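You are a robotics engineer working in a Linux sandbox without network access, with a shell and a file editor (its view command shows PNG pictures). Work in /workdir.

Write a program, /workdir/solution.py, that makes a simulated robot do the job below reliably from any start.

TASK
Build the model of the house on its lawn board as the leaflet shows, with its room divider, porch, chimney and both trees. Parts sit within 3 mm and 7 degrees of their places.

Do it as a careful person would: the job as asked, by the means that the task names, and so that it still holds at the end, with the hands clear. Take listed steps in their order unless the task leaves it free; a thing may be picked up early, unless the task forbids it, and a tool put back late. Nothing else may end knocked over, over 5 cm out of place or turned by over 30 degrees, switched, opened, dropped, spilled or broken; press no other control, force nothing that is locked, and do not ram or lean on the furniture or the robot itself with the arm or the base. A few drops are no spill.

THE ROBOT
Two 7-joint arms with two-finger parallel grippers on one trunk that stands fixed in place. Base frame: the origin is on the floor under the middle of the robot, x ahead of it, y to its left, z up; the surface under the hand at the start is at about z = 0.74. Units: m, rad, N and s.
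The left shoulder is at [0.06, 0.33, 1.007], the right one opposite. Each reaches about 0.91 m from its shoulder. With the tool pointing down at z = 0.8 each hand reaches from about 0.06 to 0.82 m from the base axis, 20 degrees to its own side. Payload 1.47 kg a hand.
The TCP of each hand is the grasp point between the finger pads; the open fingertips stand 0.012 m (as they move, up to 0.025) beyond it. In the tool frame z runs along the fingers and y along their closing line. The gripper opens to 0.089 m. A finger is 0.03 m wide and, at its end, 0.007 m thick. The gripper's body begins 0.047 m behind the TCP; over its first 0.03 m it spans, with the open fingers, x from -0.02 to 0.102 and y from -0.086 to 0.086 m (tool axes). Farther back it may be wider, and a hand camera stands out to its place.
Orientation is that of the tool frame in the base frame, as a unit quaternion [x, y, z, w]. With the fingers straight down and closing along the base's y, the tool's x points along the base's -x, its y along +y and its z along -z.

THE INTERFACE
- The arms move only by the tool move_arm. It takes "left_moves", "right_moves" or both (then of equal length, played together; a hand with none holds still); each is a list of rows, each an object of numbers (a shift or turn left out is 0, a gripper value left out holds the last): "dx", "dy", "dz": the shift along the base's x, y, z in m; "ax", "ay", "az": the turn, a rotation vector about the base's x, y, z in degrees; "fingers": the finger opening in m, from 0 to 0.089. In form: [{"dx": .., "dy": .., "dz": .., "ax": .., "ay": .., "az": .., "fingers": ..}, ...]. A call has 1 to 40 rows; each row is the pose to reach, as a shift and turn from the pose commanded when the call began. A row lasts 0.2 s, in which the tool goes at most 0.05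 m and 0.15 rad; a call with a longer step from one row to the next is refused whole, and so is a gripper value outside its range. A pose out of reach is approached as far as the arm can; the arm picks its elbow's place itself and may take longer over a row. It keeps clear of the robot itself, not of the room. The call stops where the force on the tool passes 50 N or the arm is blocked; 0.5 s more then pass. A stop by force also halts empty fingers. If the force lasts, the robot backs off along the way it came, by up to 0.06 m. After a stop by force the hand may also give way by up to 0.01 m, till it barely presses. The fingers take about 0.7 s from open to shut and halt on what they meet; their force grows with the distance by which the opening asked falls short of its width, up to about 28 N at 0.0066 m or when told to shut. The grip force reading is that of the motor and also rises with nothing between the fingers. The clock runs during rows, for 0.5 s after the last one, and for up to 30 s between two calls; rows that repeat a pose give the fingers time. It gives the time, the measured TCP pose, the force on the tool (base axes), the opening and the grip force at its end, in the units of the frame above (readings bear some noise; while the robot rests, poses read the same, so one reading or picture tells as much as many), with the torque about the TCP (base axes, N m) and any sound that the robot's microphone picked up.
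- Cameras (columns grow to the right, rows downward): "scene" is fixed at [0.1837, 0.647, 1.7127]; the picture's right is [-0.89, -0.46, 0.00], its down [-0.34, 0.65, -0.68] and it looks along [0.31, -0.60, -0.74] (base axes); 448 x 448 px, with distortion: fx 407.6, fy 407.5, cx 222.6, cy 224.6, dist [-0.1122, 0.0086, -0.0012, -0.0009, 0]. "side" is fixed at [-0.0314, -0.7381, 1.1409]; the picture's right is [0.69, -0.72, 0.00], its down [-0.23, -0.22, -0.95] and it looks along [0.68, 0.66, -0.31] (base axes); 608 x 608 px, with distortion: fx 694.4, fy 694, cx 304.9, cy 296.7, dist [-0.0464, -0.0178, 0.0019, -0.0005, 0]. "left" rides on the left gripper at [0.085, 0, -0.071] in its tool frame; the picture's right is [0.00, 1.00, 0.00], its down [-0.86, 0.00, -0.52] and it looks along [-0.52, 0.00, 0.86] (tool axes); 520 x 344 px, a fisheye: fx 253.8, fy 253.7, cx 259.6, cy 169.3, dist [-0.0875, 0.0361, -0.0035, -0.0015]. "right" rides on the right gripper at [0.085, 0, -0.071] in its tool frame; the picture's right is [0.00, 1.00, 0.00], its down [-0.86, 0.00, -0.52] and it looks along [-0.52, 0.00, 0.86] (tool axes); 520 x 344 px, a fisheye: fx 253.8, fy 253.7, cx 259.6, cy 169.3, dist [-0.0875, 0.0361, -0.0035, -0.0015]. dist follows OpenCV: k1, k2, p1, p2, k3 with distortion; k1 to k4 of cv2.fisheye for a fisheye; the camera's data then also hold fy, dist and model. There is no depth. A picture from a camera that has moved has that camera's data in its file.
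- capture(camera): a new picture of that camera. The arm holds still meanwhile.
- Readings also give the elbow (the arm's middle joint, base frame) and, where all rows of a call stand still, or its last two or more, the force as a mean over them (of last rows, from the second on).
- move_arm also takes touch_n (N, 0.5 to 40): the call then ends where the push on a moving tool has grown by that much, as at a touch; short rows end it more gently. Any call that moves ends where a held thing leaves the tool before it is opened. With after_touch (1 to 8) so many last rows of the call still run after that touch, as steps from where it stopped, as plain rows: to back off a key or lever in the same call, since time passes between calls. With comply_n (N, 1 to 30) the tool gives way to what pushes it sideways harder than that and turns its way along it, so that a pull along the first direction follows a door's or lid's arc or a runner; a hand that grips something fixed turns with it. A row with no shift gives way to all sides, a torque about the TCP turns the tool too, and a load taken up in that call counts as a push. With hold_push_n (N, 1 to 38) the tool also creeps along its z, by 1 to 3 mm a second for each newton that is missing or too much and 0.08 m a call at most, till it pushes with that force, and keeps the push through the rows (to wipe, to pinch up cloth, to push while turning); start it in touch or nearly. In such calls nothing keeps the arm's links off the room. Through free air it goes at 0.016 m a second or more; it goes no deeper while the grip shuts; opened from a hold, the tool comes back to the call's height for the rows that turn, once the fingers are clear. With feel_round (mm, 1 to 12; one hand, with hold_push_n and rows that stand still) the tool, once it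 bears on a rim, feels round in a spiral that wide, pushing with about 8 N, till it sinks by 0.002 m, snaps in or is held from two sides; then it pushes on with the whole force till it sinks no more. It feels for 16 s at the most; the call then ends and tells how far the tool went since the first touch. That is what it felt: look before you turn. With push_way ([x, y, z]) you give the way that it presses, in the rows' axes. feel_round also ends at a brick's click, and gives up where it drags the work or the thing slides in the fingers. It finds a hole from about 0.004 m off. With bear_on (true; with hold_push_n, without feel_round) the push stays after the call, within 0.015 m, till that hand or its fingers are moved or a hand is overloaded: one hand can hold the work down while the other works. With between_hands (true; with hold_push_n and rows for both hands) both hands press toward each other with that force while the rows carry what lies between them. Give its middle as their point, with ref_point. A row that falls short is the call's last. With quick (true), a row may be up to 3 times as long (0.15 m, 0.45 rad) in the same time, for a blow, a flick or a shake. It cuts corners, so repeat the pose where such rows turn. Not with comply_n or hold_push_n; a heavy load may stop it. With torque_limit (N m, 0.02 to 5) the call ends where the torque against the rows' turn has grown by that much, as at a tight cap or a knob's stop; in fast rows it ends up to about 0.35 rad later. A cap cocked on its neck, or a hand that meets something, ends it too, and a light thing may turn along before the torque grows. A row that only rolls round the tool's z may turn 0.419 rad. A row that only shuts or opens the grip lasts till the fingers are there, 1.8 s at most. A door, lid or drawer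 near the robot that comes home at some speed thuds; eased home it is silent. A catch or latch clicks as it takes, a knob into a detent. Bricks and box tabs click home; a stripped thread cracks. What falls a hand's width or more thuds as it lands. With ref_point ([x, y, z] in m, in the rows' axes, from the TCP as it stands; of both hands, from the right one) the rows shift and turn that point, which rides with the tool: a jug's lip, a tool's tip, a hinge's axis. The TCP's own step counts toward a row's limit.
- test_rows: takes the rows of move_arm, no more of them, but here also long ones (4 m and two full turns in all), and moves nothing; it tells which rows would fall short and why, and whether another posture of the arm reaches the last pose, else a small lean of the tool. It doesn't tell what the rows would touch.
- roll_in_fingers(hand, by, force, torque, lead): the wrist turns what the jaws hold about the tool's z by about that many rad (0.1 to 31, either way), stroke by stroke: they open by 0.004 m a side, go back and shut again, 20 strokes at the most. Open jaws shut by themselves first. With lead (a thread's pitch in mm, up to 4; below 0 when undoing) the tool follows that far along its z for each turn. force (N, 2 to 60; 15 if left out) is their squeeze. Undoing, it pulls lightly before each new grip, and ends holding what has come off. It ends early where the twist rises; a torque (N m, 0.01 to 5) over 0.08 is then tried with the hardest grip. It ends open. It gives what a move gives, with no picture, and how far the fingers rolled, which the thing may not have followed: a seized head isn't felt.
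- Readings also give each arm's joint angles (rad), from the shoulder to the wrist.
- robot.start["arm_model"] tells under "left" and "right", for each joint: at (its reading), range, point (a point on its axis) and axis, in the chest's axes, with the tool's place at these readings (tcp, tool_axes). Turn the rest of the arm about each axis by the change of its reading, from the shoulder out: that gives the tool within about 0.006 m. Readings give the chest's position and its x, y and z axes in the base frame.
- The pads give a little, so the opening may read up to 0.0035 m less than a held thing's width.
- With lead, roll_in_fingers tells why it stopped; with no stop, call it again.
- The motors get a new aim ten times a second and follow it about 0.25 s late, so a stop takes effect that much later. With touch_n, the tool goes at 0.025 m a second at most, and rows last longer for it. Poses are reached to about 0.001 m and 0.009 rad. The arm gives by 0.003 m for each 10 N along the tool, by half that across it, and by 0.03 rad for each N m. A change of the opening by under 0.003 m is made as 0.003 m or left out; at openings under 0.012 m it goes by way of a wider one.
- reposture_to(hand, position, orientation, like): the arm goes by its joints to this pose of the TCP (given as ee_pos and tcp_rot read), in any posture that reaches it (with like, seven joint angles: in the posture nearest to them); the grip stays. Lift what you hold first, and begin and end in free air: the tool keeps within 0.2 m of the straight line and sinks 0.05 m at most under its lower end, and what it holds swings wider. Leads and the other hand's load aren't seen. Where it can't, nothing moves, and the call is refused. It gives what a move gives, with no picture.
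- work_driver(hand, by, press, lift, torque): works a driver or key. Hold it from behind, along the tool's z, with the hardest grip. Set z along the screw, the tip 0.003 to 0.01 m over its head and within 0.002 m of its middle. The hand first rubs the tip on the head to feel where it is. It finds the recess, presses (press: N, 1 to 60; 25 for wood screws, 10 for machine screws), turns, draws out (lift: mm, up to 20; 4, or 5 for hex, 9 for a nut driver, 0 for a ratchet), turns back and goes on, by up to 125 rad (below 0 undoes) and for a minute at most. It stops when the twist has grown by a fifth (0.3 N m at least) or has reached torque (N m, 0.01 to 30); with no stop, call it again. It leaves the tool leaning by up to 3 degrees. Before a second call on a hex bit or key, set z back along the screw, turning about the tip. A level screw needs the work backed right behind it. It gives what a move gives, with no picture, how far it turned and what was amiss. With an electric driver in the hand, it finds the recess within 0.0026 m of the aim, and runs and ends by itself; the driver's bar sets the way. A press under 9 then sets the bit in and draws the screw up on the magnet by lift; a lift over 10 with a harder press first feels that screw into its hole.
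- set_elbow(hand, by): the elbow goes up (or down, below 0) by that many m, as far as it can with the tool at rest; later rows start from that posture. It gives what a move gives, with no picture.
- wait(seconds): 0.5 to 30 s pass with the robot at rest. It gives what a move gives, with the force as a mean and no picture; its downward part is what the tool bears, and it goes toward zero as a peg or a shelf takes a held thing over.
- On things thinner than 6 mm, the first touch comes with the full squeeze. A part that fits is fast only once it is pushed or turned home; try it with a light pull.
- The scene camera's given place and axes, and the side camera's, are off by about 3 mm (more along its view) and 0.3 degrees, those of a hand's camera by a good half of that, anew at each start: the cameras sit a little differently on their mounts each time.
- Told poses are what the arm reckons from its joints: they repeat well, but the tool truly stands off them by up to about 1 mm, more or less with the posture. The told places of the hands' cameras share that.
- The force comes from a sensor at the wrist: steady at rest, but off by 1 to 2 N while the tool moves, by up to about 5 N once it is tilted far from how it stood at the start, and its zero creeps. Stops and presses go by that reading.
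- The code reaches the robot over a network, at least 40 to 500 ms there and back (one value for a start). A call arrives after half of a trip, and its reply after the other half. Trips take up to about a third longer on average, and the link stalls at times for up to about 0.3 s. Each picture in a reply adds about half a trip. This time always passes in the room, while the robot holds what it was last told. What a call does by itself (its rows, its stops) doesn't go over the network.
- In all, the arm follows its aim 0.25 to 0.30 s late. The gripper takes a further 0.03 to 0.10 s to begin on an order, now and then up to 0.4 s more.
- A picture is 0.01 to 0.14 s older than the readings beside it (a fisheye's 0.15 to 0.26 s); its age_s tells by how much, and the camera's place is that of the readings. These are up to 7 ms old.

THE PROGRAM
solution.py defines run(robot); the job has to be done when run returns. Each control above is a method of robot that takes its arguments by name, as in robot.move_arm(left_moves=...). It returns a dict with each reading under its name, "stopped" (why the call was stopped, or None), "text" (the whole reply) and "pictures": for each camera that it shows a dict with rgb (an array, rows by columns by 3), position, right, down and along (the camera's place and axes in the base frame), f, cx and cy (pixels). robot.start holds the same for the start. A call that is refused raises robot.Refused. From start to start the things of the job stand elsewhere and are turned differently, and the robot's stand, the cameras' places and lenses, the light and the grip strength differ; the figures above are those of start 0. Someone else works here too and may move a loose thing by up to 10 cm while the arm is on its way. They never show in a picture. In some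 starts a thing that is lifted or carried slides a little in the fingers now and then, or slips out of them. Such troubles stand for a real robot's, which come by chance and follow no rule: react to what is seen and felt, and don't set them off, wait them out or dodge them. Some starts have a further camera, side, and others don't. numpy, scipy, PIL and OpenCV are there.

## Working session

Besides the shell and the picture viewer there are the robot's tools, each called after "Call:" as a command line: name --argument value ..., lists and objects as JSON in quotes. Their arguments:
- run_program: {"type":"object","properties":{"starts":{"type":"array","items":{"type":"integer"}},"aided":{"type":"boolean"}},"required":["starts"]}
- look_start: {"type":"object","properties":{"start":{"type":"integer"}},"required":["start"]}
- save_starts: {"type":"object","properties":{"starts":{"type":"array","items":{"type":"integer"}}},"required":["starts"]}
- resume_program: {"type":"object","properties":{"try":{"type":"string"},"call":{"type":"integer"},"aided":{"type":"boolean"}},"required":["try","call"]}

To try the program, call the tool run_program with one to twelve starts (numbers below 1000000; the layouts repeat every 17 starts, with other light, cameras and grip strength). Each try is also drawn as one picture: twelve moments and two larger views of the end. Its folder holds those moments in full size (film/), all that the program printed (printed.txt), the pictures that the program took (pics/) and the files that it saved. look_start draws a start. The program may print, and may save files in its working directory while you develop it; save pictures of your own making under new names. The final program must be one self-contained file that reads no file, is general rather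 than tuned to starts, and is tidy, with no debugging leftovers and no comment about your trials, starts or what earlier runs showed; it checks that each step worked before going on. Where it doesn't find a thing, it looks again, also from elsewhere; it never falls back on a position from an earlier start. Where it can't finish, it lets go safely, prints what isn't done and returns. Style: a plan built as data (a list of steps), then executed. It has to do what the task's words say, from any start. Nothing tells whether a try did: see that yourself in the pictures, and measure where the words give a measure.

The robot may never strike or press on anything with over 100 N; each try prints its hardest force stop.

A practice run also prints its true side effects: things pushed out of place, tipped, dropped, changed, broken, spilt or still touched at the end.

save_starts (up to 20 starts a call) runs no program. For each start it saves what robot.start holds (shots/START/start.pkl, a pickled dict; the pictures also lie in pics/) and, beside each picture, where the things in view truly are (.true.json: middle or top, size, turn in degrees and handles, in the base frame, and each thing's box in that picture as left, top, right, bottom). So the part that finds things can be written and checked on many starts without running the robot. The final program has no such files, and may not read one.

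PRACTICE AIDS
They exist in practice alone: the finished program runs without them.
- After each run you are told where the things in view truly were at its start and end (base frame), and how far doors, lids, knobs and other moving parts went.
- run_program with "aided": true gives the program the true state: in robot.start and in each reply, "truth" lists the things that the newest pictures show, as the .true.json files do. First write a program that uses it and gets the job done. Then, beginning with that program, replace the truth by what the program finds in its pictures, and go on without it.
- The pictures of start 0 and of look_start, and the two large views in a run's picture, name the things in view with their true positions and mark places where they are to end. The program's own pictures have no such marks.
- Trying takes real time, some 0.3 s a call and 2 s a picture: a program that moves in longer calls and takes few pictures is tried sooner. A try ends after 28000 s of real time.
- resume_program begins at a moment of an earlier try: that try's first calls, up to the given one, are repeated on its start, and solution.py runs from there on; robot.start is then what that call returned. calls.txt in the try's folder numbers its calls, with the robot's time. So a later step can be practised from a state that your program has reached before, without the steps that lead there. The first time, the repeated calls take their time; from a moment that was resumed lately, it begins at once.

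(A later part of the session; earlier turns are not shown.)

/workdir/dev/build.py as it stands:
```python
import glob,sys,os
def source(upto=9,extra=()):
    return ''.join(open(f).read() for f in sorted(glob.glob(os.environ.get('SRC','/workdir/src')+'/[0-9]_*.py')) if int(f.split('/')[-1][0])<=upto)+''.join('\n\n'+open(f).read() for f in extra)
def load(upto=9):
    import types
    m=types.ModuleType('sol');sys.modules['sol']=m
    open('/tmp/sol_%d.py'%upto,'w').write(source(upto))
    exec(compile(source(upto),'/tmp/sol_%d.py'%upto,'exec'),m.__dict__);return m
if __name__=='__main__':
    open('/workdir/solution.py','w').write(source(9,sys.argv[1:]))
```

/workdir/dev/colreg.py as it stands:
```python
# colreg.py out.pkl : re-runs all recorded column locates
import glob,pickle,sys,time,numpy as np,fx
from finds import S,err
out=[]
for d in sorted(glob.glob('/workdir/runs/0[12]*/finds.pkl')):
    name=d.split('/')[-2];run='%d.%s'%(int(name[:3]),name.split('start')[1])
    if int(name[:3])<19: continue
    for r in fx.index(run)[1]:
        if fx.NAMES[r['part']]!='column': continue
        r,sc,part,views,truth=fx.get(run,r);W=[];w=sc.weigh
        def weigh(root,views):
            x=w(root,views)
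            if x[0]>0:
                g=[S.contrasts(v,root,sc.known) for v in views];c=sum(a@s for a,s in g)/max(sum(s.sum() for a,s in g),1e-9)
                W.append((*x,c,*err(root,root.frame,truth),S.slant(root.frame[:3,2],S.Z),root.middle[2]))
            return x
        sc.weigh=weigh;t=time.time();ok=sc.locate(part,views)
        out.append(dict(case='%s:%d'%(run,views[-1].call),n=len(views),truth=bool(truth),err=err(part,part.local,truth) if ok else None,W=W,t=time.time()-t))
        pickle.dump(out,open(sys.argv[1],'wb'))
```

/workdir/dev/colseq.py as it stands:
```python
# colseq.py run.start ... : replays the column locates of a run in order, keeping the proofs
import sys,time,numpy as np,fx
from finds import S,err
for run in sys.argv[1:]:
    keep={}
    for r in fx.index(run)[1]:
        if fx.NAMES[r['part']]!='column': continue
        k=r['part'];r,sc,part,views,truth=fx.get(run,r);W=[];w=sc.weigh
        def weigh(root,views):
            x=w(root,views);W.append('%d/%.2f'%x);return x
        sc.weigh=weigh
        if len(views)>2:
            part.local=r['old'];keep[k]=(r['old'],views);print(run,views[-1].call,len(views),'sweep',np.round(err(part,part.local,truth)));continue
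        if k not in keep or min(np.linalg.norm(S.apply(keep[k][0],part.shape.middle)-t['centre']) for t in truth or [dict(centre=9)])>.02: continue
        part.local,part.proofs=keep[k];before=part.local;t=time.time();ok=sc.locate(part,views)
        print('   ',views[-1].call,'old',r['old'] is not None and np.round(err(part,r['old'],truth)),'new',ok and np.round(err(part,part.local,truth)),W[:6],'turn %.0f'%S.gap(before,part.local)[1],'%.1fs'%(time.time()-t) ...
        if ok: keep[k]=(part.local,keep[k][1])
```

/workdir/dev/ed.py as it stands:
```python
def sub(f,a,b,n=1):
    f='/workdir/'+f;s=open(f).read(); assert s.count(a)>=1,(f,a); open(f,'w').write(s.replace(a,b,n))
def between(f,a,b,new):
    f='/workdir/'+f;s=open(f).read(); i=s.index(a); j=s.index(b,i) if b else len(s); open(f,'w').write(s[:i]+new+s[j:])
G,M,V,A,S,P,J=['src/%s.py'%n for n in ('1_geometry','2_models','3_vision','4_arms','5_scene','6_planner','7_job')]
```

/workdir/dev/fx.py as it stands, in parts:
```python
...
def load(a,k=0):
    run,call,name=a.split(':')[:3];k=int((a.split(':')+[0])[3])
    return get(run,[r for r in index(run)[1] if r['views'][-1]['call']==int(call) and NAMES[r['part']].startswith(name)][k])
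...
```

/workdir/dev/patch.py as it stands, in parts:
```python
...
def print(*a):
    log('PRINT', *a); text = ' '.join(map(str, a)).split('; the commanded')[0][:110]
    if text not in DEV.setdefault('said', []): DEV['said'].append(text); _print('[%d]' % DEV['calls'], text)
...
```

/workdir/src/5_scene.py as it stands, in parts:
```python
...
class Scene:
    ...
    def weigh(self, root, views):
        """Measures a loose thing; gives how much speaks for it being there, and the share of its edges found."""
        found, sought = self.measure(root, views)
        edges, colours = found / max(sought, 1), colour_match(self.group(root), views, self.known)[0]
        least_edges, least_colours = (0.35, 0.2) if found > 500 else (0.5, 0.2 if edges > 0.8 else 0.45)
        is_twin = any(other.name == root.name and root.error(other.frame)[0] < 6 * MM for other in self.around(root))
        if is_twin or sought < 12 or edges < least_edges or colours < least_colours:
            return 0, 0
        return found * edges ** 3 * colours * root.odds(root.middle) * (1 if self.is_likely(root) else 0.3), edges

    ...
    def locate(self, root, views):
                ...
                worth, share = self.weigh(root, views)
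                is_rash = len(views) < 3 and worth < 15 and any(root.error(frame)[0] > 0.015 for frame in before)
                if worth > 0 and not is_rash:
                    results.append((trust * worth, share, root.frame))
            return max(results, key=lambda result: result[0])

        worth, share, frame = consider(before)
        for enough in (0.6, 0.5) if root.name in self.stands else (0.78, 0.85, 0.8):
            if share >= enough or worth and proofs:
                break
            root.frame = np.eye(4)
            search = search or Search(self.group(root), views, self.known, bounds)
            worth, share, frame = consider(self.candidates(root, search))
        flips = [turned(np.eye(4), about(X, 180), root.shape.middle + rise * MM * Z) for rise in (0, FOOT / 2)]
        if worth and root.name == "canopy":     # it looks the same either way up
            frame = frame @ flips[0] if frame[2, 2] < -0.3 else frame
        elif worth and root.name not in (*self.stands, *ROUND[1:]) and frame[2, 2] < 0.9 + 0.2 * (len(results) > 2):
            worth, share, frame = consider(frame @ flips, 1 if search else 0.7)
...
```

View /workdir/view/a.png

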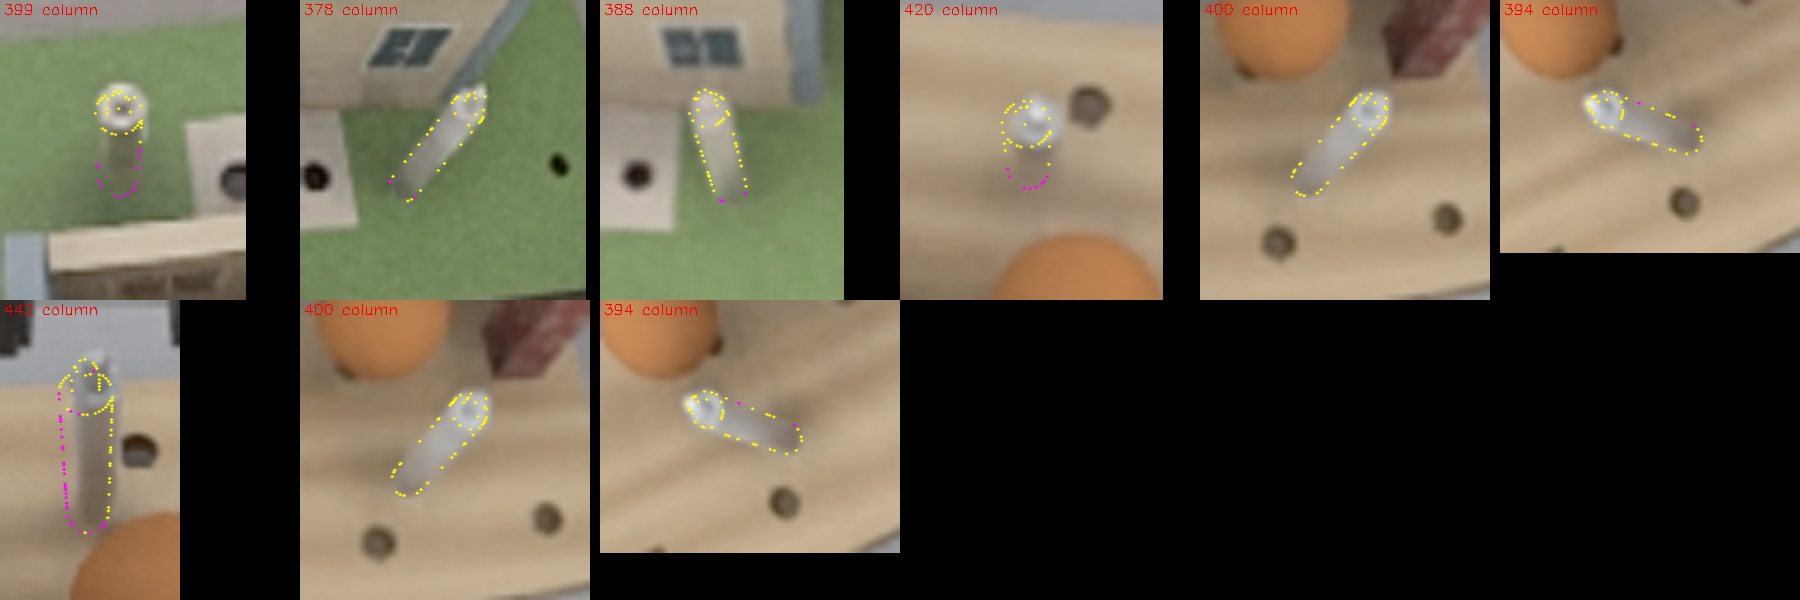

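```bash
cd /workdir/dev; export OMP_NUM_THREADS=1 OPENBLAS_NUM_THREADS=1; python3 - <<'EOF'
from ed import *
sub(S,"            if share >= enough or worth and proofs:\n","            if share >= enough or proofs:\n")
sub(S,"""        least_edges, least_colours = (0.35, 0.2) if found > 500 else (0.5, 0.2 if edges > 0.8 else 0.45)
""","""        least_edges = 0.35 if found > 500 else 0.5
        least_colours = 0.2 if found > 500 or edges > 0.8 else 0.3 if root.name == "column" else 0.45
""")
EOF
(python3 colseq.py 33.152 33.161 > /tmp/a.txt 2>&1 &) ; sed -i 's/if int(name\[:3\])<19: continue/if int(name[:3])<19 or int(name[:3])>21: continue/' colreg.py; python3 colreg.py /tmp/col_new3.pkl; cat /tmp/a.txt; python3 - <<'EOF'
import pickle,numpy as np
a,b=(pickle.load(open('/tmp/col_%s.pkl'%k,'rb')) for k in ('new2','new3'));print(len(a),len(b))
bad=lambda r:(r['err'] is None and r['truth']) or (r['err'] is not None and (r['err'][0]>5 or r['err'][1]>8))
for x,y in zip(a,b):
    if bad(x)!=bad(y) or (x['err'] is None)!=(y['err'] is None): print(x['case'],x['n'],x['truth'],x['err'] and np.round(x['err']),y['err'] and np.round(y['err']))
EOF
```

```text
33.152 284 8 sweep [2. 6.]
    294 old [2. 0.] new [2. 0.] ['69/0.94', '45/0.87', '43/0.86'] turn 7 0.5s
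    296 old [2. 0.] new [2. 0.] ['119/0.97', '62/0.84', '62/0.84'] turn 0 0.6s
33.152 388 8 sweep [1. 0.]
    399 old [ 10. 163.] new [2. 0.] ['16/0.72'] turn 171 0.2s
    408 old [ 13. 163.] new [2. 0.] ['17/0.67'] turn 0 0.2s
    408 old [ 14. 164.] new [2. 0.] ['17/0.68'] turn 0 0.2s
    410 old [23.  1.] new [1. 0.] ['41/0.76'] turn 0 0.2s
    424 old False new [2. 0.] ['13/0.68'] turn 0 0.2s
33.152 463 16 sweep [2. 0.]
33.161 298 8 sweep [2. 0.]
    308 old [2. 0.] new [2. 0.] ['119/0.93', '54/0.79', '71/0.84'] turn 0 0.6s
    310 old [3. 0.] new [2. 0.] ['146/0.92', '71/0.79', '76/0.80'] turn 0 0.6s
33.161 400 8 sweep [1. 0.]
    410 old [2. 0.] new [1. 0.] ['38/0.86'] turn 163 0.2s
    420 old [10. 12.] new [1. 0.] ['23/0.79'] turn 0 0.1s
    430 old [2. 0.] new [1. 0.] ['29/0.85'] turn 0 0.1s
    440 old [2. 0.] new [1. 0.] ['26/0.84'] turn 0 0.1s
    442 old False new [1. 0.] ['21/0.79'] turn 0 0.1s
    442 old False new [1. 0.] ['20/0.78'] turn 0 0.1s
33.161 485 16 sweep [1. 0.]
139 131
21.136:437 1 True None [2. 1.]
21.136:563 1 True None [2. 1.]
```

```bash
cd /workdir/dev; ls; ls /tmp/*.py /tmp/src_* 2>/dev/null; wc -l ../src/*; diff -rq /tmp/src_027 ../src
```

```text
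b1.py
b2.py
b3.py
bench.py
build.py
c151.py
cal.pkl
cal_board.pkl
case.py
ck.py
ck151.py
cl.py
colreg.py
colseq.py
cr.py
ed.py
ex.py
ex1.py
ex2.py
ex3.py
ex4.py
ex5.py
ex6.py
ex7.py
ex8.py
exlib.py
feats.py
finds.pkl
finds.py
firs.pkl
fx.py
fy.py
g1.py
g2.py
g3.py
g4.py
g5.py
geo.py
grab.py
hb.py
hr.py
kin.py
lay.py
lg.sh
mk.py
mont.py
mont2.py
mv.py
patch.py
pl.py
poses.pkl
post.py
replay.py
rot.py
s1.py
sb.py
sg.py
show.py
sights.py
sim.py
simall.sh
slides.py
sr.py
st.py
summ.py
sv.py
t1.py
t10.py
t11.py
t12.py
t13.py
t2.py
t3.py
t4.py
t5.py
t6.py
t7.py
t8.py
t9.py
tr.py
tv.py
vis.py
x.py
/tmp/e1.py
/tmp/replay_src.py
/tmp/sol_2.py
/tmp/sol_3.py
/tmp/sol_4.py
/tmp/sol_5.py
/tmp/sol_7.py
/tmp/sol_9.py
/tmp/solution_023.py
/tmp/solution_027.py
/tmp/x.py

/tmp/src_014:
1_geometry.py
2_models.py
3_vision.py
4_arms.py
5_scene.py
6_planner.py
7_job.py

/tmp/src_018:
1_geometry.py
2_models.py
3_vision.py
4_arms.py
5_scene.py
6_planner.py
7_job.py

/tmp/src_019:
1_geometry.py
2_models.py
3_vision.py
4_arms.py
5_scene.py
6_planner.py
7_job.py

/tmp/src_020:
1_geometry.py
2_models.py
3_vision.py
4_arms.py
5_scene.py
6_planner.py
7_job.py

/tmp/src_021:
1_geometry.py
2_models.py
3_vision.py
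4_arms.py
5_scene.py
6_planner.py
7_job.py

/tmp/src_023:
1_geometry.py
2_models.py
3_vision.py
4_arms.py
5_scene.py
6_planner.py
7_job.py

/tmp/src_027:
1_geometry.py
2_models.py
3_vision.py
4_arms.py
5_scene.py
6_planner.py
7_job.py

/tmp/src_old:
1_geometry.py
2_models.py
3_vision.py
   216 ../src/1_geometry.py
   225 ../src/2_models.py
   400 ../src/3_vision.py
   182 ../src/4_arms.py
   277 ../src/5_scene.py
   433 ../src/6_planner.py
   627 ../src/7_job.py
  2360 total
Files /tmp/src_027/2_models.py and ../src/2_models.py differ
Files /tmp/src_027/3_vision.py and ../src/3_vision.py differ
Files /tmp/src_027/5_scene.py and ../src/5_scene.py differ
Files /tmp/src_027/6_planner.py and ../src/6_planner.py differ
Files /tmp/src_027/7_job.py and ../src/7_job.py differ
```

```bash
cd /workdir/dev; diff -ru /tmp/src_027 ../src | head -400; cat ex.py; cat mk.py | head -80
```

```text
diff -ru /tmp/src_027/2_models.py ../src/2_models.py
--- /tmp/src_027/2_models.py	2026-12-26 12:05:51.109733798 +0000
+++ ../src/2_models.py	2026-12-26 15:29:29.130853712 +0000
@@ -149,6 +149,7 @@
         self.name, self.shape, self.local, self.base = name, shape, local, base
         self.grasped = None     # its pose in the fingers when they took it
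         self.last, self.misses = None, []       # where it went astray, and where it was sought in vain since
+        self.proofs = []        # pictures from all round that show it where it lies now
 
     @property
     def frame(self):
@@ -169,7 +170,7 @@
         return upright(self.frame) if in_slot else self.frame
 
     def attach(self, base):
-        frame, self.base = self.frame, base
+        frame, self.base, self.proofs = self.frame, base, []
         self.frame = frame
 
     def lose(self):
diff -ru /tmp/src_027/3_vision.py ../src/3_vision.py
--- /tmp/src_027/3_vision.py	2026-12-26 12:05:51.109752668 +0000
+++ ../src/3_vision.py	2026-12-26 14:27:29.797236879 +0000
@@ -134,15 +134,14 @@
                 self.grey = self.grey * np.exp(bright + with_tint * (np.array([red, 0, blue]) - (red + blue) / 3))
 
     def maps(self):
-        """Rays of a coarse grid of pixels, which are in the picture, their likeness to each colour, and which gleam."""
+        """Rays of a coarse grid of pixels, which are in the picture, their likeness to each colour, and brightness."""
         if self._maps is None:
             small = cv2.resize(self.image, None, fx=1 / COARSE, fy=1 / COARSE, interpolation=cv2.INTER_AREA)
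             cells = np.stack(np.meshgrid(*map(np.arange, small.shape[1::-1])), axis=-1)
             pixels = (cells + 0.5) * COARSE - 0.5
             likeness = self.likeness(small[:, :, None], np.arange(len(COLOURS)))
             brightness = self.tints(small)[..., 2].astype(np.float32)
-            gleam = np.minimum(brightness, cv2.morphologyEx(brightness, cv2.MORPH_TOPHAT, np.ones((10, 10)))) > 0.12
-            self._maps = self.rays(pixels), self.shows(pixels), likeness.astype(np.float32), gleam
+            self._maps = self.rays(pixels), self.shows(pixels), likeness.astype(np.float32), brightness
         return self._maps
 
 
@@ -290,7 +289,7 @@
 
     def __init__(self, view, others, bounds):
         self.view = view
-        self.rays, valid, likeness, gleam = view.maps()
+        self.rays, valid, likeness, brightness = view.maps()
         depth, colour, _ = view.cast(self.rays.reshape(-1, 3), others)
         self.depth, colour = depth.reshape(valid.shape), colour.reshape(valid.shape)
         spots = (view.origin + self.rays * self.depth[..., None])[..., :2]
@@ -298,9 +297,12 @@
         outline = cv2.morphologyEx(colour.astype(np.int16), cv2.MORPH_GRADIENT, np.ones((3, 3), np.uint8)) > 0
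         expected = np.take_along_axis(likeness, colour[..., None], axis=2)
         gain = likeness - np.maximum(expected, 0.35)
-        gain[gleam & (likeness[..., WHITE] > 0.3) & np.isin(colour, (TABLE_COLOUR, WHITE)), WHITE] = 0.65
-        doubtful = outline | (spots[..., 0] < bounds[0, 0])
-        self.gain = np.where(doubtful[..., None], np.minimum(gain, 0), gain) * (valid & (colour != BLACK))[..., None]
+        paving = (colour == WHITE) * max(np.quantile(np.append(brightness[colour == WHITE], 0), 0.75), 0)
+        gleam = np.minimum(brightness - paving, cv2.morphologyEx(brightness, cv2.MORPH_TOPHAT, np.ones((10, 10))))
+        gain[(gleam > 0.12) & (likeness[..., WHITE] > 0.3) & np.isin(colour, (TABLE_COLOUR, WHITE)), WHITE] = 0.65
+        is_leaflet = (spots[..., :1] > bounds[1, 0] - 0.03) & (np.arange(gain.shape[2]) == WHITE)
+        doubtful = (outline | (spots[..., 0] < bounds[0, 0]))[..., None] | is_leaflet
+        self.gain = np.where(doubtful, np.minimum(gain, 0), gain) * (valid & (colour != BLACK))[..., None]
 
     def seeds(self, colour):
         """Origins and directions of the rays to the cells that have this colour and are unexplained."""
diff -ru /tmp/src_027/5_scene.py ../src/5_scene.py
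--- /tmp/src_027/5_scene.py	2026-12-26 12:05:51.109789418 +0000
+++ ../src/5_scene.py	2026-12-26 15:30:52.050871191 +0000
@@ -113,7 +113,8 @@
         """Measures a loose thing; gives how much speaks for it being there, and the share of its edges found."""
         found, sought = self.measure(root, views)
         edges, colours = found / max(sought, 1), colour_match(self.group(root), views, self.known)[0]
-        least_edges, least_colours = (0.35, 0.2) if found > 500 else (0.5, 0.2 if edges > 0.8 else 0.45)
+        least_edges = 0.35 if found > 500 else 0.5
+        least_colours = 0.2 if found > 500 or edges > 0.8 else 0.3 if root.name == "column" else 0.45
         is_twin = any(other.name == root.name and root.error(other.frame)[0] < 6 * MM for other in self.around(root))
         if is_twin or sought < 12 or edges < least_edges or colours < least_colours:
             return 0, 0
@@ -193,7 +194,8 @@
     def locate(self, root, views):
         """Finds a loose thing in these pictures, first of all where it was seen last."""
         before = [] if root.local is None else [root.local]
-        results, search, bounds = [(0, 0, root.local)], None, self.bounds.copy()
+        proofs = root.proofs if before and len(views) < 3 else []
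+        results, search, bounds, views = [(0, 0, root.local)], None, self.bounds.copy(), [*proofs, *views]
         for frame in before or ([] if root.last is None else [root.last]):
             bounds[1, 0] = max(bounds[1, 0], frame[0, 3] + 0.1)
 
@@ -207,20 +209,22 @@
 
         worth, share, frame = consider(before)
         for enough in (0.6, 0.5) if root.name in self.stands else (0.78, 0.85, 0.8):
-            if share >= enough:
+            if share >= enough or proofs:
                 break
             root.frame = np.eye(4)
             search = search or Search(self.group(root), views, self.known, bounds)
             worth, share, frame = consider(self.candidates(root, search))
         flips = [turned(np.eye(4), about(X, 180), root.shape.middle + rise * MM * Z) for rise in (0, FOOT / 2)]
         if worth and root.name == "canopy":     # it looks the same either way up
-            frame = frame @ flips[0] if frame[2, 2] < 0 else frame
+            frame = frame @ flips[0] if frame[2, 2] < -0.3 else frame
         elif worth and root.name not in (*self.stands, *ROUND[1:]) and frame[2, 2] < 0.9 + 0.2 * (len(results) > 2):
             worth, share, frame = consider(frame @ flips, 1 if search else 0.7)
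-        if worth and root.name in ROUND and abs(frame[2, 2]) < 0.9:     # its roll is made such that y is level
-            side = unit(np.cross(Z, frame[:3, 2]))
+        if worth and root.name in ROUND:        # its roll can't be seen, so it is always taken the same way
+            side = unit(np.cross(Z if abs(frame[2, 2]) < 0.9 else X, frame[:3, 2]))
             frame = pose(frame[:3, 3], np.c_[np.cross(side, frame[:3, 2]), side, frame[:3, 2]])
         root.local = frame
+        if root.name == "column" and not proofs:        # it is too faint for one picture to overrule many
+            root.proofs = views if worth and len(views) > 2 else []
         if worth and root.name == "roof":
             self.turn_roof(root, views)
         return worth > 0
diff -ru /tmp/src_027/6_planner.py ../src/6_planner.py
--- /tmp/src_027/6_planner.py	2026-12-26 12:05:51.109809288 +0000
+++ ../src/6_planner.py	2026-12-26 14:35:00.966799020 +0000
@@ -91,6 +91,12 @@
     return shifted(tool, -distance * tool[:3, 2])
 
 
+def leaning(ahead, rolls, leans=(0, 15, 30, 45)):
+    """Rotations of a hand that leans back from a level direction, and is rolled round its own axis; in degrees."""
+    facing = about(Z, np.degrees(np.arctan2(ahead[1], ahead[0])))
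+    return [facing @ about(Y, -lean) @ about(Z, roll) @ DOWN for lean in leans for roll in rolls]
+
+
 class Envelope:
     """The room that the gripper needs at some opening, and to shut from there to some width."""
 
@@ -259,16 +265,16 @@
                     if self.takeover(part, giver, plan.pinch, plan.goal, plan.hold, goals, ignoring):
                         yield plan
 
-    def stroke(self, point, way, axes, opening, headings, cloud):
+    def stroke(self, point, way, rotations, opening, cloud):
         """A hand, its pose with the fingertips at a point, and its arrival there, for a push along a way; or None."""
         envelope, nearest_first = Envelope(opening), self.hands[::1 if point[1] > 0 else -1]
-        for lean, heading, hand in itertools.product((0, 15, 30, 45), headings, nearest_first):
-            tool = pose(rotation=axes @ about(Z, 90) @ about(Y, -lean) @ about(Z, heading) @ DOWN)
-            corners = apply(tool, envelope.corners)
-            tool = shifted(tool, point - corners[corners[:, 2] < corners[:, 2].min() + MM].mean(axis=0))
+        for rotation in rotations:
+            corners = envelope.corners @ rotation.T
+            tool = pose(point - corners[corners[:, 2] < corners[:, 2].min() + MM].mean(axis=0), rotation)
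             path = [tool, *trace([tool, shifted(tool, way)], 0.01)]
-            if hand.arm.stretch(np.array(path)).max() < 0.98 and not any(envelope.hits(each, cloud) for each in path):
-                arrival = self.arrival(hand, tool, envelope, self.scene.cloud())
+            for hand in () if any(envelope.hits(each, cloud) for each in path) else nearest_first:
+                is_near = hand.arm.stretch(np.array(path)).max() < 0.98
+                arrival = is_near and self.arrival(hand, tool, envelope, self.scene.cloud())
                 if arrival and hand.arm.follow(path, arrival[0]) is not None:
                     return hand, tool, arrival
 
@@ -277,13 +283,11 @@
         beside = cloud[cloud[:, 2] > apply(frame, part.shape.hull)[:, 2].min() + 3 * MM]
         return part.shape.depth(within(part.shape.hull, frame, beside, 0.05)).min(initial=0.05)
 
-    def escapes(self, part, cloud):
-        """Ways along which a part could slide to where it has more room, the most promising first."""
+    def escapes(self, part, ways, cloud):
+        """Shifts along some ways that would slide a part to where it has more room, the most promising first."""
         (near, right), (far, left) = self.scene.area
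         low, high = np.sort([(near + 0.03, right), (min(far, 0.7), left), part.middle[:2]], axis=0)[::2]
-        stands = [thing for thing in self.scene.around(part) if thing.name in self.scene.stands]
-        ways, found = [stand.frame[:3, :3] @ about(Z, degrees) @ X for degrees in range(0, 360, 45)
-                       for stand in stands or [self.scene.stands["board"]]], []
+        found = []
         for way in ways:
             doubt = 0.025 * sum(whose == [part] and way @ old > 0.9 for *whose, old in self.tried)
             for length in np.arange(1, 25) / 100:
@@ -302,30 +306,42 @@
         yield from (way for _, way, _ in found)
 
     def contacts(self, part, way):
-        """Where the shut fingertips may start, beside a part or on it, how far short of it, and turned how far."""
+        """Where the shut fingertips may start, beside a part or on it, how far short of it, and in what rotations."""
         way, centre = unit(way), apply(part.frame, part.shape.centre)
+        ahead, left = self.scene.stands["board"].frame[:3, 1], np.cross(Z, way)
+        bearing = np.degrees(np.arctan2(-ahead @ left, ahead @ way))
         points = apply(part.frame, part.shape.cloud)
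-        points = points[np.abs((points - centre) @ np.cross(Z, way)) < 0.015]
-        for height, (half, turns) in itertools.product(PUSHING_HEIGHTS, ((0.007, (90, -90)), (0.015, (0, 180)))):
-            level = self.scene.table + height * MM
+        lowest, points = points[:, 2].min() + 0.5 * MM, points[np.abs((points - centre) @ left) < 0.015]
+        for level in sorted([lowest, *self.scene.table + np.multiply(PUSHING_HEIGHTS, MM)]):
             if np.any(points[:, 2] > level + 4 * MM):
-                back = ((points[points[:, 2] > level] - centre) @ way).min() - half - 0.006
-                yield np.r_[(centre + back * way)[:2], level], 0.006, turns
+                back = ((points[points[:, 2] > level] - centre) @ way).min() - 0.006
+                start = np.r_[(centre + back * way)[:2], level]
+                yield start - 0.007 * way, 0.006, leaning(ahead, (bearing + 90, bearing - 90))
+                yield start - 0.015 * way, 0.006, leaning(ahead, (bearing, bearing + 180))
+                for width, wall in itertools.product((0.0285, 0.0315), (left, -left)) if level == lowest else ():
+                    yield start - 0.007 * way - width * wall, 0.006, leaning(wall, (0, 180), (5, 8, 14))
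+        if part.name == "column" and abs(way @ part.frame[:3, 2]) < 0.9:      # it would roll out from under them
+            return
         top = apply(part.frame, part.shape.facing(part.frame[2, :3]))
         for aim in (centre + share * part.shape.radius * way for share in (0, 0.3, 0.5)):
             point = top[np.argmin(np.linalg.norm((top - aim)[:, :2], axis=1) - 0.1 * top[:, 2])]
             for aside in (0 * X, X, -X, Y, -Y):
-                yield point + 0.005 * aside, 0, (90, -90, 0, 180)
+                yield point + 0.005 * aside, 0, leaning(ahead, np.add((90, -90, 0, 180), bearing))
 
     def slides(self, part):
         """Ways to slide a part that can't be pinched, the fingertips' run-up (none from above), and their stroke."""
-        cloud, axes = self.scene.cloud(without=[part]), self.scene.stands["board"].frame[:3, :3]
-        for way in self.escapes(part, cloud):
-            bearing = np.degrees(np.arctan2(-way @ axes[:, 0], way @ axes[:, 1]))
-            for point, run_up, turns in self.contacts(part, way):
-                if stroke := self.stroke(point, way + run_up * unit(way), axes, 0, np.add(turns, bearing), cloud):
+        def strokes(way):
+            for point, run_up, rotations in self.contacts(part, way):
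+                if stroke := self.stroke(point, way + run_up * unit(way), rotations, 0, cloud):
                     yield way, run_up, stroke
 
+        cloud = self.scene.cloud(without=[part])
+        stands = [thing for thing in self.scene.around(part) if thing.name in self.scene.stands]
+        ways = [stand.frame[:3, :3] @ about(Z, degrees) @ X for degrees in range(0, 360, 45)
+                for stand in stands or [self.scene.stands["board"]]]
+        for way in self.escapes(part, [way for way in ways if any(strokes(0.02 * way))], cloud):
+            yield from strokes(way)
+
     def arrival(self, hand, pick, envelope, cloud):
         """The posture at a grasp, that at the flying height over it, and the way down to the stand-off."""
         path = self.ascent(hand, backed(pick, STAND_OFF))
@@ -398,7 +414,8 @@
                 places = grid[np.all((grid + outline.min(axis=0) > low) & (grid + outline.max(axis=0) < high), axis=1)]
                 cells = ((places[:, None] + outline - low) / cell).astype(int)
                 clear = np.minimum(room[cells[..., 0], cells[..., 1]].min(axis=1), 0.05)
-                worth = np.minimum(clear, places[:, 0] + outline[:, 0].min() - low[0] + 0.02) \
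+                roll = 0.06 * abs(frame[1, 2]) * (part.name == "column")        # toward the table's edge
+                worth = np.minimum(clear, places[:, 0] + outline[:, 0].min() - roll - low[0] + 0.02) \
                     - 0.05 * np.linalg.norm(places - part.middle[:2], axis=1) - 0.2 * np.maximum(places[:, 0] - 0.62, 0)
                 found += [(worth[k], shifted(frame, np.r_[places[k], 0]))
                           for k in np.argsort(-worth)[:90:6] if clear[k] > 0.02]
diff -ru /tmp/src_027/7_job.py ../src/7_job.py
--- /tmp/src_027/7_job.py	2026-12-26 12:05:51.109832988 +0000
+++ ../src/7_job.py	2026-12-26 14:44:56.286247226 +0000
@@ -190,6 +190,11 @@
             giver.move(backed(giver.frame, 2 * STAND_OFF), step=0.015)
             self.rest(giver)
 
+    @staticmethod
+    def clearance(part, tool, opening):
+        """How far the fingertips are over the underside of a part."""
+        return Envelope(opening, 0).extent(tool, 2).min() - apply(part.frame, part.shape.hull)[:, 2].min()
+
     def pinch(self, part, plan):
         """Goes in from the stand-off and shuts the fingers on a part."""
         hand, tool, handed = plan.hand, part.stance @ plan.hold, part.base is self.other(plan.hand).tool
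@@ -201,9 +206,8 @@
             hand.approach(shifted(tool, lean))
         hand.approach(tool)
         part.frame = part.stance
-        underside = apply(part.frame, part.shape.hull)[:, 2].min()
-        clearance = Envelope(plan.pinch.opening, 0).extent(tool, 2).min() - underside
-        if part.base is None and clearance < 0.007 and plan.pinch.across < 30:
+        clearance = self.clearance(part, tool, plan.pinch.opening)
+        if part.base is None and -0.003 < clearance < 0.007 and (plan.pinch.across < 30 or part.name == "column"):
             hand.hover(clearance)
         if any(plan.pinch.snug):
             step = part.frame[:3, :3] @ plan.pinch.snug * MM
@@ -398,9 +402,12 @@
         for way, run_up, (hand, tool, arrival) in self.planner.slides(part):
             self.planner.tried.append((part, unit(way)))
             self.arrive(hand, arrival, part, 0)
+            is_low = self.clearance(part, tool, 0) < 0.003
             part.lose()
             if run_up:
                 hand.approach(tool)
+                if is_low:
+                    hand.hover(0.002)
                 hand.shift(way + run_up * unit(way), step=0.005, touch=4)
                 hand.shift(-0.003 * unit(way))
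             elif not hand.move(shifted(tool, -0.006 * Z), step=0.004, touch=3):
@@ -570,12 +577,12 @@
     def shove(self, stand, distance):
         """Pushes a board or rack away, with the open fingertips against its near side."""
         self.find(stand)
-        axes, way = stand.frame[:3, :3], stand.frame[:3, 1]
+        way = stand.frame[:3, 1]
         point = np.r_[apply(stand.frame, (stand.shape.hull[:, 1].min() - 0.035) * Y)[:2], self.scene.table + 0.004]
         group = self.scene.group(stand)
         cloud = np.vstack([self.scene.cloud(without=group),
                            *(apply(part.frame, part.shape.cloud) + distance * way for part in group[1:])])
-        stroke = self.planner.stroke(point, (distance + 0.02) * way, axes, WIDE_OPEN, (180, 0), cloud)
+        stroke = self.planner.stroke(point, (distance + 0.02) * way, leaning(way, (180, 0)), WIDE_OPEN, cloud)
         if not stroke:
             raise Trouble("there is no room for the fingers")
         hand, tool, arrival = stroke
REAL=1500
SHARE=(0.55,1.05)
# mk.py [last=N] [resume=run/stepK.pkl] : solution.py with the development aids
import build,sys,base64,pickle
o=dict(a.split('=') for a in sys.argv[1:]);s=build.source(9,['/workdir/dev/patch.py']+([o['extra']] if 'extra' in o else []))
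if 'last' in o: s+='\nLAST=%s\n'%o['last']
if 'drop' in o: s+='\nDROP=(%s,%r)\nCAP=3000\n'%tuple(o['drop'].split(':'))
if 'resume' in o:
    b=open(o['resume'],'rb').read();s+='\nRESUME=%r\n'%base64.b64encode(b);print('call',pickle.loads(b)['call'])
open('/workdir/solution.py','w').write(s)
```

```bash
cd /workdir/dev; export OMP_NUM_THREADS=1 OPENBLAS_NUM_THREADS=1; python3 build.py; cp ../solution.py /tmp/solution_new.py; rm -rf /tmp/src_034; cp -r ../src /tmp/src_034; awk 'length>120' ../solution.py | wc -l; python3 -m pyflakes ../solution.py 2>&1 | head; cat patch.py | head -150
```

```text
0
python3.13: No module named pyflakes
# ---- development aids: log, record, checkpoints
import pickle, time, os, base64, traceback
np.set_printoptions(precision=1, suppress=True, linewidth=250)
DEV = dict(calls=0, t=0.0, truth=[], log=None, job=None, hook=None)
TRUE = {'board': 'lawn board', 'divider': 'room divider', 'gable': 'gable wall', 'door': 'model door', 'column': 'porch column', 'fir': 'model fir', 'maple': 'model maple', 'chimney': 'model chimney', 'canopy': 'porch canopy', 'roof': 'model roof', 'holder': 'small parts holder', 'rack': 'wall holder'}
def log(*a):
    DEV['log'].write('%4d %5.0f ' % (DEV['calls'], DEV['t']) + ' '.join(map(str, a)) + '\n'); DEV['log'].flush()
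_print = print
def print(*a):
    log('PRINT', *a); text = ' '.join(map(str, a)).split('; the commanded')[0][:110]
    if text not in DEV.setdefault('said', []): DEV['said'].append(text); _print('[%d]' % DEV['calls'], text)
def vec(a, b):
    return np.r_[(b[:3, 3] - a[:3, 3]) / MM, np.degrees(turn_vector(b[:3, :3] @ a[:3, :3].T))]
def truth(thing):
    c = [t for t in DEV['truth'] if t['name'] == TRUE.get(thing.name, thing.name)]
    if not c or (thing.base or thing).local is None: return ''
    t = min(c, key=lambda t: np.linalg.norm(t['centre'] - thing.middle))
    return 'true%s t%s' % ((thing.middle - t['centre']) / MM, t['tilt'])
class Recorder:
    def __init__(s, robot):
        s.r, s.start, s.Refused = robot, robot.start, robot.Refused
        s.f = None if vars(robot).get('fake') else open('rec.pkl', 'wb')
        s.save('start', {}, robot.start)
    def save(s, name, k, rep):
        if s.f:
            rep = dict(rep); rep['pictures'] = {c: {a: b for a, b in p.items() if a != 'rgb'} for c, p in (rep.get('pictures') or {}).items()}
            pickle.dump((name, k, rep), s.f); s.f.flush()
    def __getattr__(s, name):
        def call(**k):
            DEV['calls'] += 1
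            if DEV['t'] and DEV['t'] - DEV.setdefault('t1', DEV['t']) > globals().get('CAP', 1500): raise SystemExit('dev time cap')
            if time.time() - DEV['t0'] > globals().get('REAL', 3300): raise SystemExit('dev real time cap')
            try: rep = getattr(s.r, name)(**k)
            except s.Refused as e:
                s.save(name, k, {'refused': str(e)}); log('REFUSED', name, e); raise
            s.save(name, k, rep); DEV['t'] = rep.get('time_s', DEV['t']); DEV['last'] = rep
            if name == 'capture': DEV['truth'] = rep.get('truth', [])
            extra = [l for l in rep['text'].split('\n') if l and not l.startswith(('time_s', 'left_', 'right_', 'chest', 'truth')) and 'joints allow' not in l]
            if name != 'capture' and extra and extra != ['every row is in reach']: log('   text', name, ' / '.join(extra)[:260])
            return rep
        return call
def wrap(cls, name):
    def deco(f):
        old = getattr(cls, name); setattr(cls, name, lambda *a, **k: f(old, *a, **k))
    return deco
@wrap(Hand, 'move')
def _(old, h, *c, **k):
    a = h.frame
    try: return old(h, *c, **k)
    finally:
        r = DEV['last']
        log('  move', h.side[0], 'by', vec(a, c[-1])[:3], 'err', vec(c[-1], h.frame), 'F', r.get(h.side + '_wrist_force'), 'w%.1f' % (h.width / MM), k.get('touch', ''))
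@wrap(Hand, 'grip')
def _(old, h, o):
    old(h, o); log('  grip', h.side[0], o, 'w%.1f' % (h.width / MM), 'F', DEV['last'][h.side + '_wrist_force'])
@wrap(Hand, 'reposture')
def _(old, h, g, q):
    old(h, g, q); log('  repo', h.side[0], g[:3, 3] / MM, 'err', vec(g, h.frame), 'like', q, 'got', np.array(DEV['last'][h.side + '_joint angles']))
@wrap(Hand, 'calibrate')
def _(old, h, v):
    old(h, v); log('calib', h.side, vec(np.eye(4), h.correction), h.grey)
@wrap(Job, 'look')
def _(old, j, h, *a, **k):
    v = old(j, h, *a, **k); v.truth, v.call, v.side, v.hands = DEV['truth'], DEV['calls'], h.side, [(e.frame, e.width) for e in j.hands]; return v
_fit = fit
def fit(freedoms, views, things, **k):
    before = [f.members[0].frame for f in freedoms]
    counts = _fit(freedoms, views, things, **k)
    out = []
    if DEV.get('quiet'): return counts
    for f, b in zip(freedoms, before):
        m = f.members[0]
        if isinstance(m, Thing):
            out.append('%s %s %s c%.2f %s' % (m.name, vec(b, m.frame), sum(counts[t] for t in f.members), colour_match(f.members, views, things)[0], truth(m)))
        else: out.append('cam %s' % vec(b, m.frame))
    if things and not (len(freedoms) == 1 and freedoms[0].members[0].base): log('  fit', [v.call for v in views], ' | '.join(out))
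    if DEV['hook']: DEV['hook'](freedoms, views, things, counts)
    return counts
@wrap(Scene, 'locate')
def _(old, s, root, views, *a):
    ev = s.everything; t = time.time(); before = root.local; DEV['quiet'] = True; DEV['weighs'] = []
    rec = dict(part=ev.index(root), table=s.table, bounds=s.bounds, things=[(t.local, ev.index(t.base) if t.base in ev else None) if t.base is None or t.base in ev else (None, None) for t in ev],
               views=[dict(call=v.call, side=v.side, frame=v.frame, grey=v.grey, focal=v.focal, centre=v.centre, distortion=v.distortion, hands=v.hands, truth=v.truth) for v in views])
    try: r = old(s, root, views, *a)
    finally: DEV['quiet'] = False
    rec['old'] = root.local if r else None
    with open(DEV.get('casedir', '') + 'finds.pkl', 'ab') as f: pickle.dump(rec, f)
    keep, DEV['truth'] = DEV['truth'], [t for v in views for t in v.truth]
    log(' locate', root.name, '%d views' % len(views), r, *((root.middle / MM, 'tilt %.0f' % slant(root.frame[:3, 2], Z), truth(root), 'NEW' if before is None else vec(before, root.frame)) if r else ()), DEV['weighs'], '%.1fs' % (time.time() - t))
    DEV['truth'] = keep; return r
@wrap(Scene, 'weigh')
def _(old, s, root, views):
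    r = old(s, root, views); DEV.get('weighs', []).append('%d/%.2f' % r); return r
@wrap(Job, 'take')
def _(old, j, part, plan):
    h = plan.hand; a, b = plan.start @ plan.hold, plan.goal @ plan.hold
    log('TAKE', part.name, h.side, 'tilt %.0f/%.0f stretch %.2f/%.2f' % (slant(a[:3, 2], -Z), slant(b[:3, 2], -Z), h.arm.stretch(a), h.arm.stretch(b)), 'hold', plan.hold[:3, 3] / MM, 'to', plan.goal[:3, 3] / MM)
    DEV['grasp'] = (None,)
    return old(j, part, plan)
@wrap(Job, 'sight')
def _(old, j, hands, part, base, *a, **k):
    r = old(j, hands, part, base, *a, **k)
    if base: rel = inverse(base.frame) @ part.frame; log(' sight', part.name, 'on', base.name, rel[:3, 3] / MM, 'lean', np.degrees(rel[:2, 2]), 'yaw %.1f' % np.degrees(np.arctan2(rel[1, 0], rel[0, 0])), truth(part))
    return r
@wrap(Scene, 'track')
def _(old, s, part, base, views, *a, **k):
    ev = s.everything; held = part.base.name == 'tool'
    if held and DEV.get('grasp', (None,))[0] is not part: DEV['grasp'] = (part, part.local)
    if not held: DEV['grasp'] = (None,)
    rec = dict(part=ev.index(part), base=ev.index(base) if base else None, table=s.table, tool=part.base.frame if held else None, grasp=part.grasped, truth=DEV['truth'], settled=k.get('settled', bool(a and a[0])), levels=k.get('levels', ()),
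               things=[(t.local, ev.index(t.base) if t.base in ev else None) for t in ev],
               views=[dict(call=v.call, side=v.side, frame=v.frame, grey=v.grey, focal=v.focal, centre=v.centre, distortion=v.distortion, hands=v.hands) for v in views])
    with open(DEV.get('sightfile', 'sights.pkl'), 'ab') as f: pickle.dump(rec, f)
    r = DEV['share'] = old(s, part, base, views, *a, **k)
    c = [t for t in DEV['truth'] if t['name'] == TRUE.get(part.name, part.name)]
    if held and c:
        t = min(c, key=lambda t: np.linalg.norm(t['centre'] - part.middle)); g = DEV['grasp'][1]
        log('  inhand', part.name, 'true', (apply(inverse(part.base.frame), np.array(t['centre'])) - apply(g, part.shape.middle)) / MM,
            'est', (apply(part.local, part.shape.middle) - apply(g, part.shape.middle)) / MM, vec(g, part.local)[3:], 'tilt', t['tilt'], '%.0f' % slant((part.base.frame @ g)[:3, 2], Z))
    return r
def state(j):
    ev = j.scene.everything
    return dict(things=[(t.local, ev.index(t.base) if t.base in ev else None) for t in ev], table=j.scene.table, area=j.scene.area, bounds=j.scene.bounds, pulls=j.pulls,
                built=[(ev.index(p), s.__dict__) for p, s in j.seats.items()], hands=[(h.mount, h.correction, h.grey) for h in j.hands])
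def restore(j, st):
    ev = j.scene.everything
    for t, (l, b) in zip(ev, st['things']): t.local, t.base = l, None if b is None else ev[b]
    j.scene.table, j.scene.area, j.pulls = st['table'], st['area'], st['pulls']
    j.scene.bounds = st.get('bounds', j.scene.bounds)
    j.seats = {ev[i]: Seat(**s) for i, s in st['built']}
    for h, v in zip(j.hands, st['hands']): h.mount, h.correction, h.grey = v
DEPTH = [0]
for _name in {step[0] for step in PLAN}:
    @wrap(Job, _name)
    def _(old, j, *a, _name=_name):
        if not DEPTH[0]:
            DEV['job'] = j; k = DEV['step'] = DEV.get('step', -1) + 1
            if DEV.get('resume'): restore(j, DEV.pop('resume'))
            log('STEP', k, _name, *a[:1], j.scene.area.ravel() / MM if k == 1 else '', 'real %.0f cpu %.0f' % (time.time() - DEV['t0'], time.process_time()))
            if k and DEV.get('save'): pickle.dump(dict(state=state(j), step=k, call=DEV['calls'], start=DEV['start']), open('step%d.pkl' % k, 'wb'))
        DEPTH[0] += 1
        try: return old(j, *a)
        finally: DEPTH[0] -= 1
DROPPED = set()
@wrap(Job, 'carry')
def _(old, j, hand, part, goal, route=None):
    if 'DROP' in globals() and route and part not in DROPPED and (part.name.split()[0] in DROP[1] or DROP[1] == 'all'):
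        DROPPED.add(part); rng = DEV.setdefault('rng', np.random.default_rng(int(abs(DEV['seed']) * 1e6)))
        if rng.random() < DROP[0]:
            old(j, hand, part, goal, route[:max(1, int(len(route) * rng.uniform(*globals().get('SHARE', (0.15, 0.9)))))])
```

```bash
cd /workdir/dev; printf "REAL=2100\nSHARE=(0.55,1.05)\n" > ex.py; python3 mk.py last=12 drop=1:column extra=ex.py; tail -5 ../solution.py
```

```text
LAST=12

DROP=(1,'column')
CAP=3000
```

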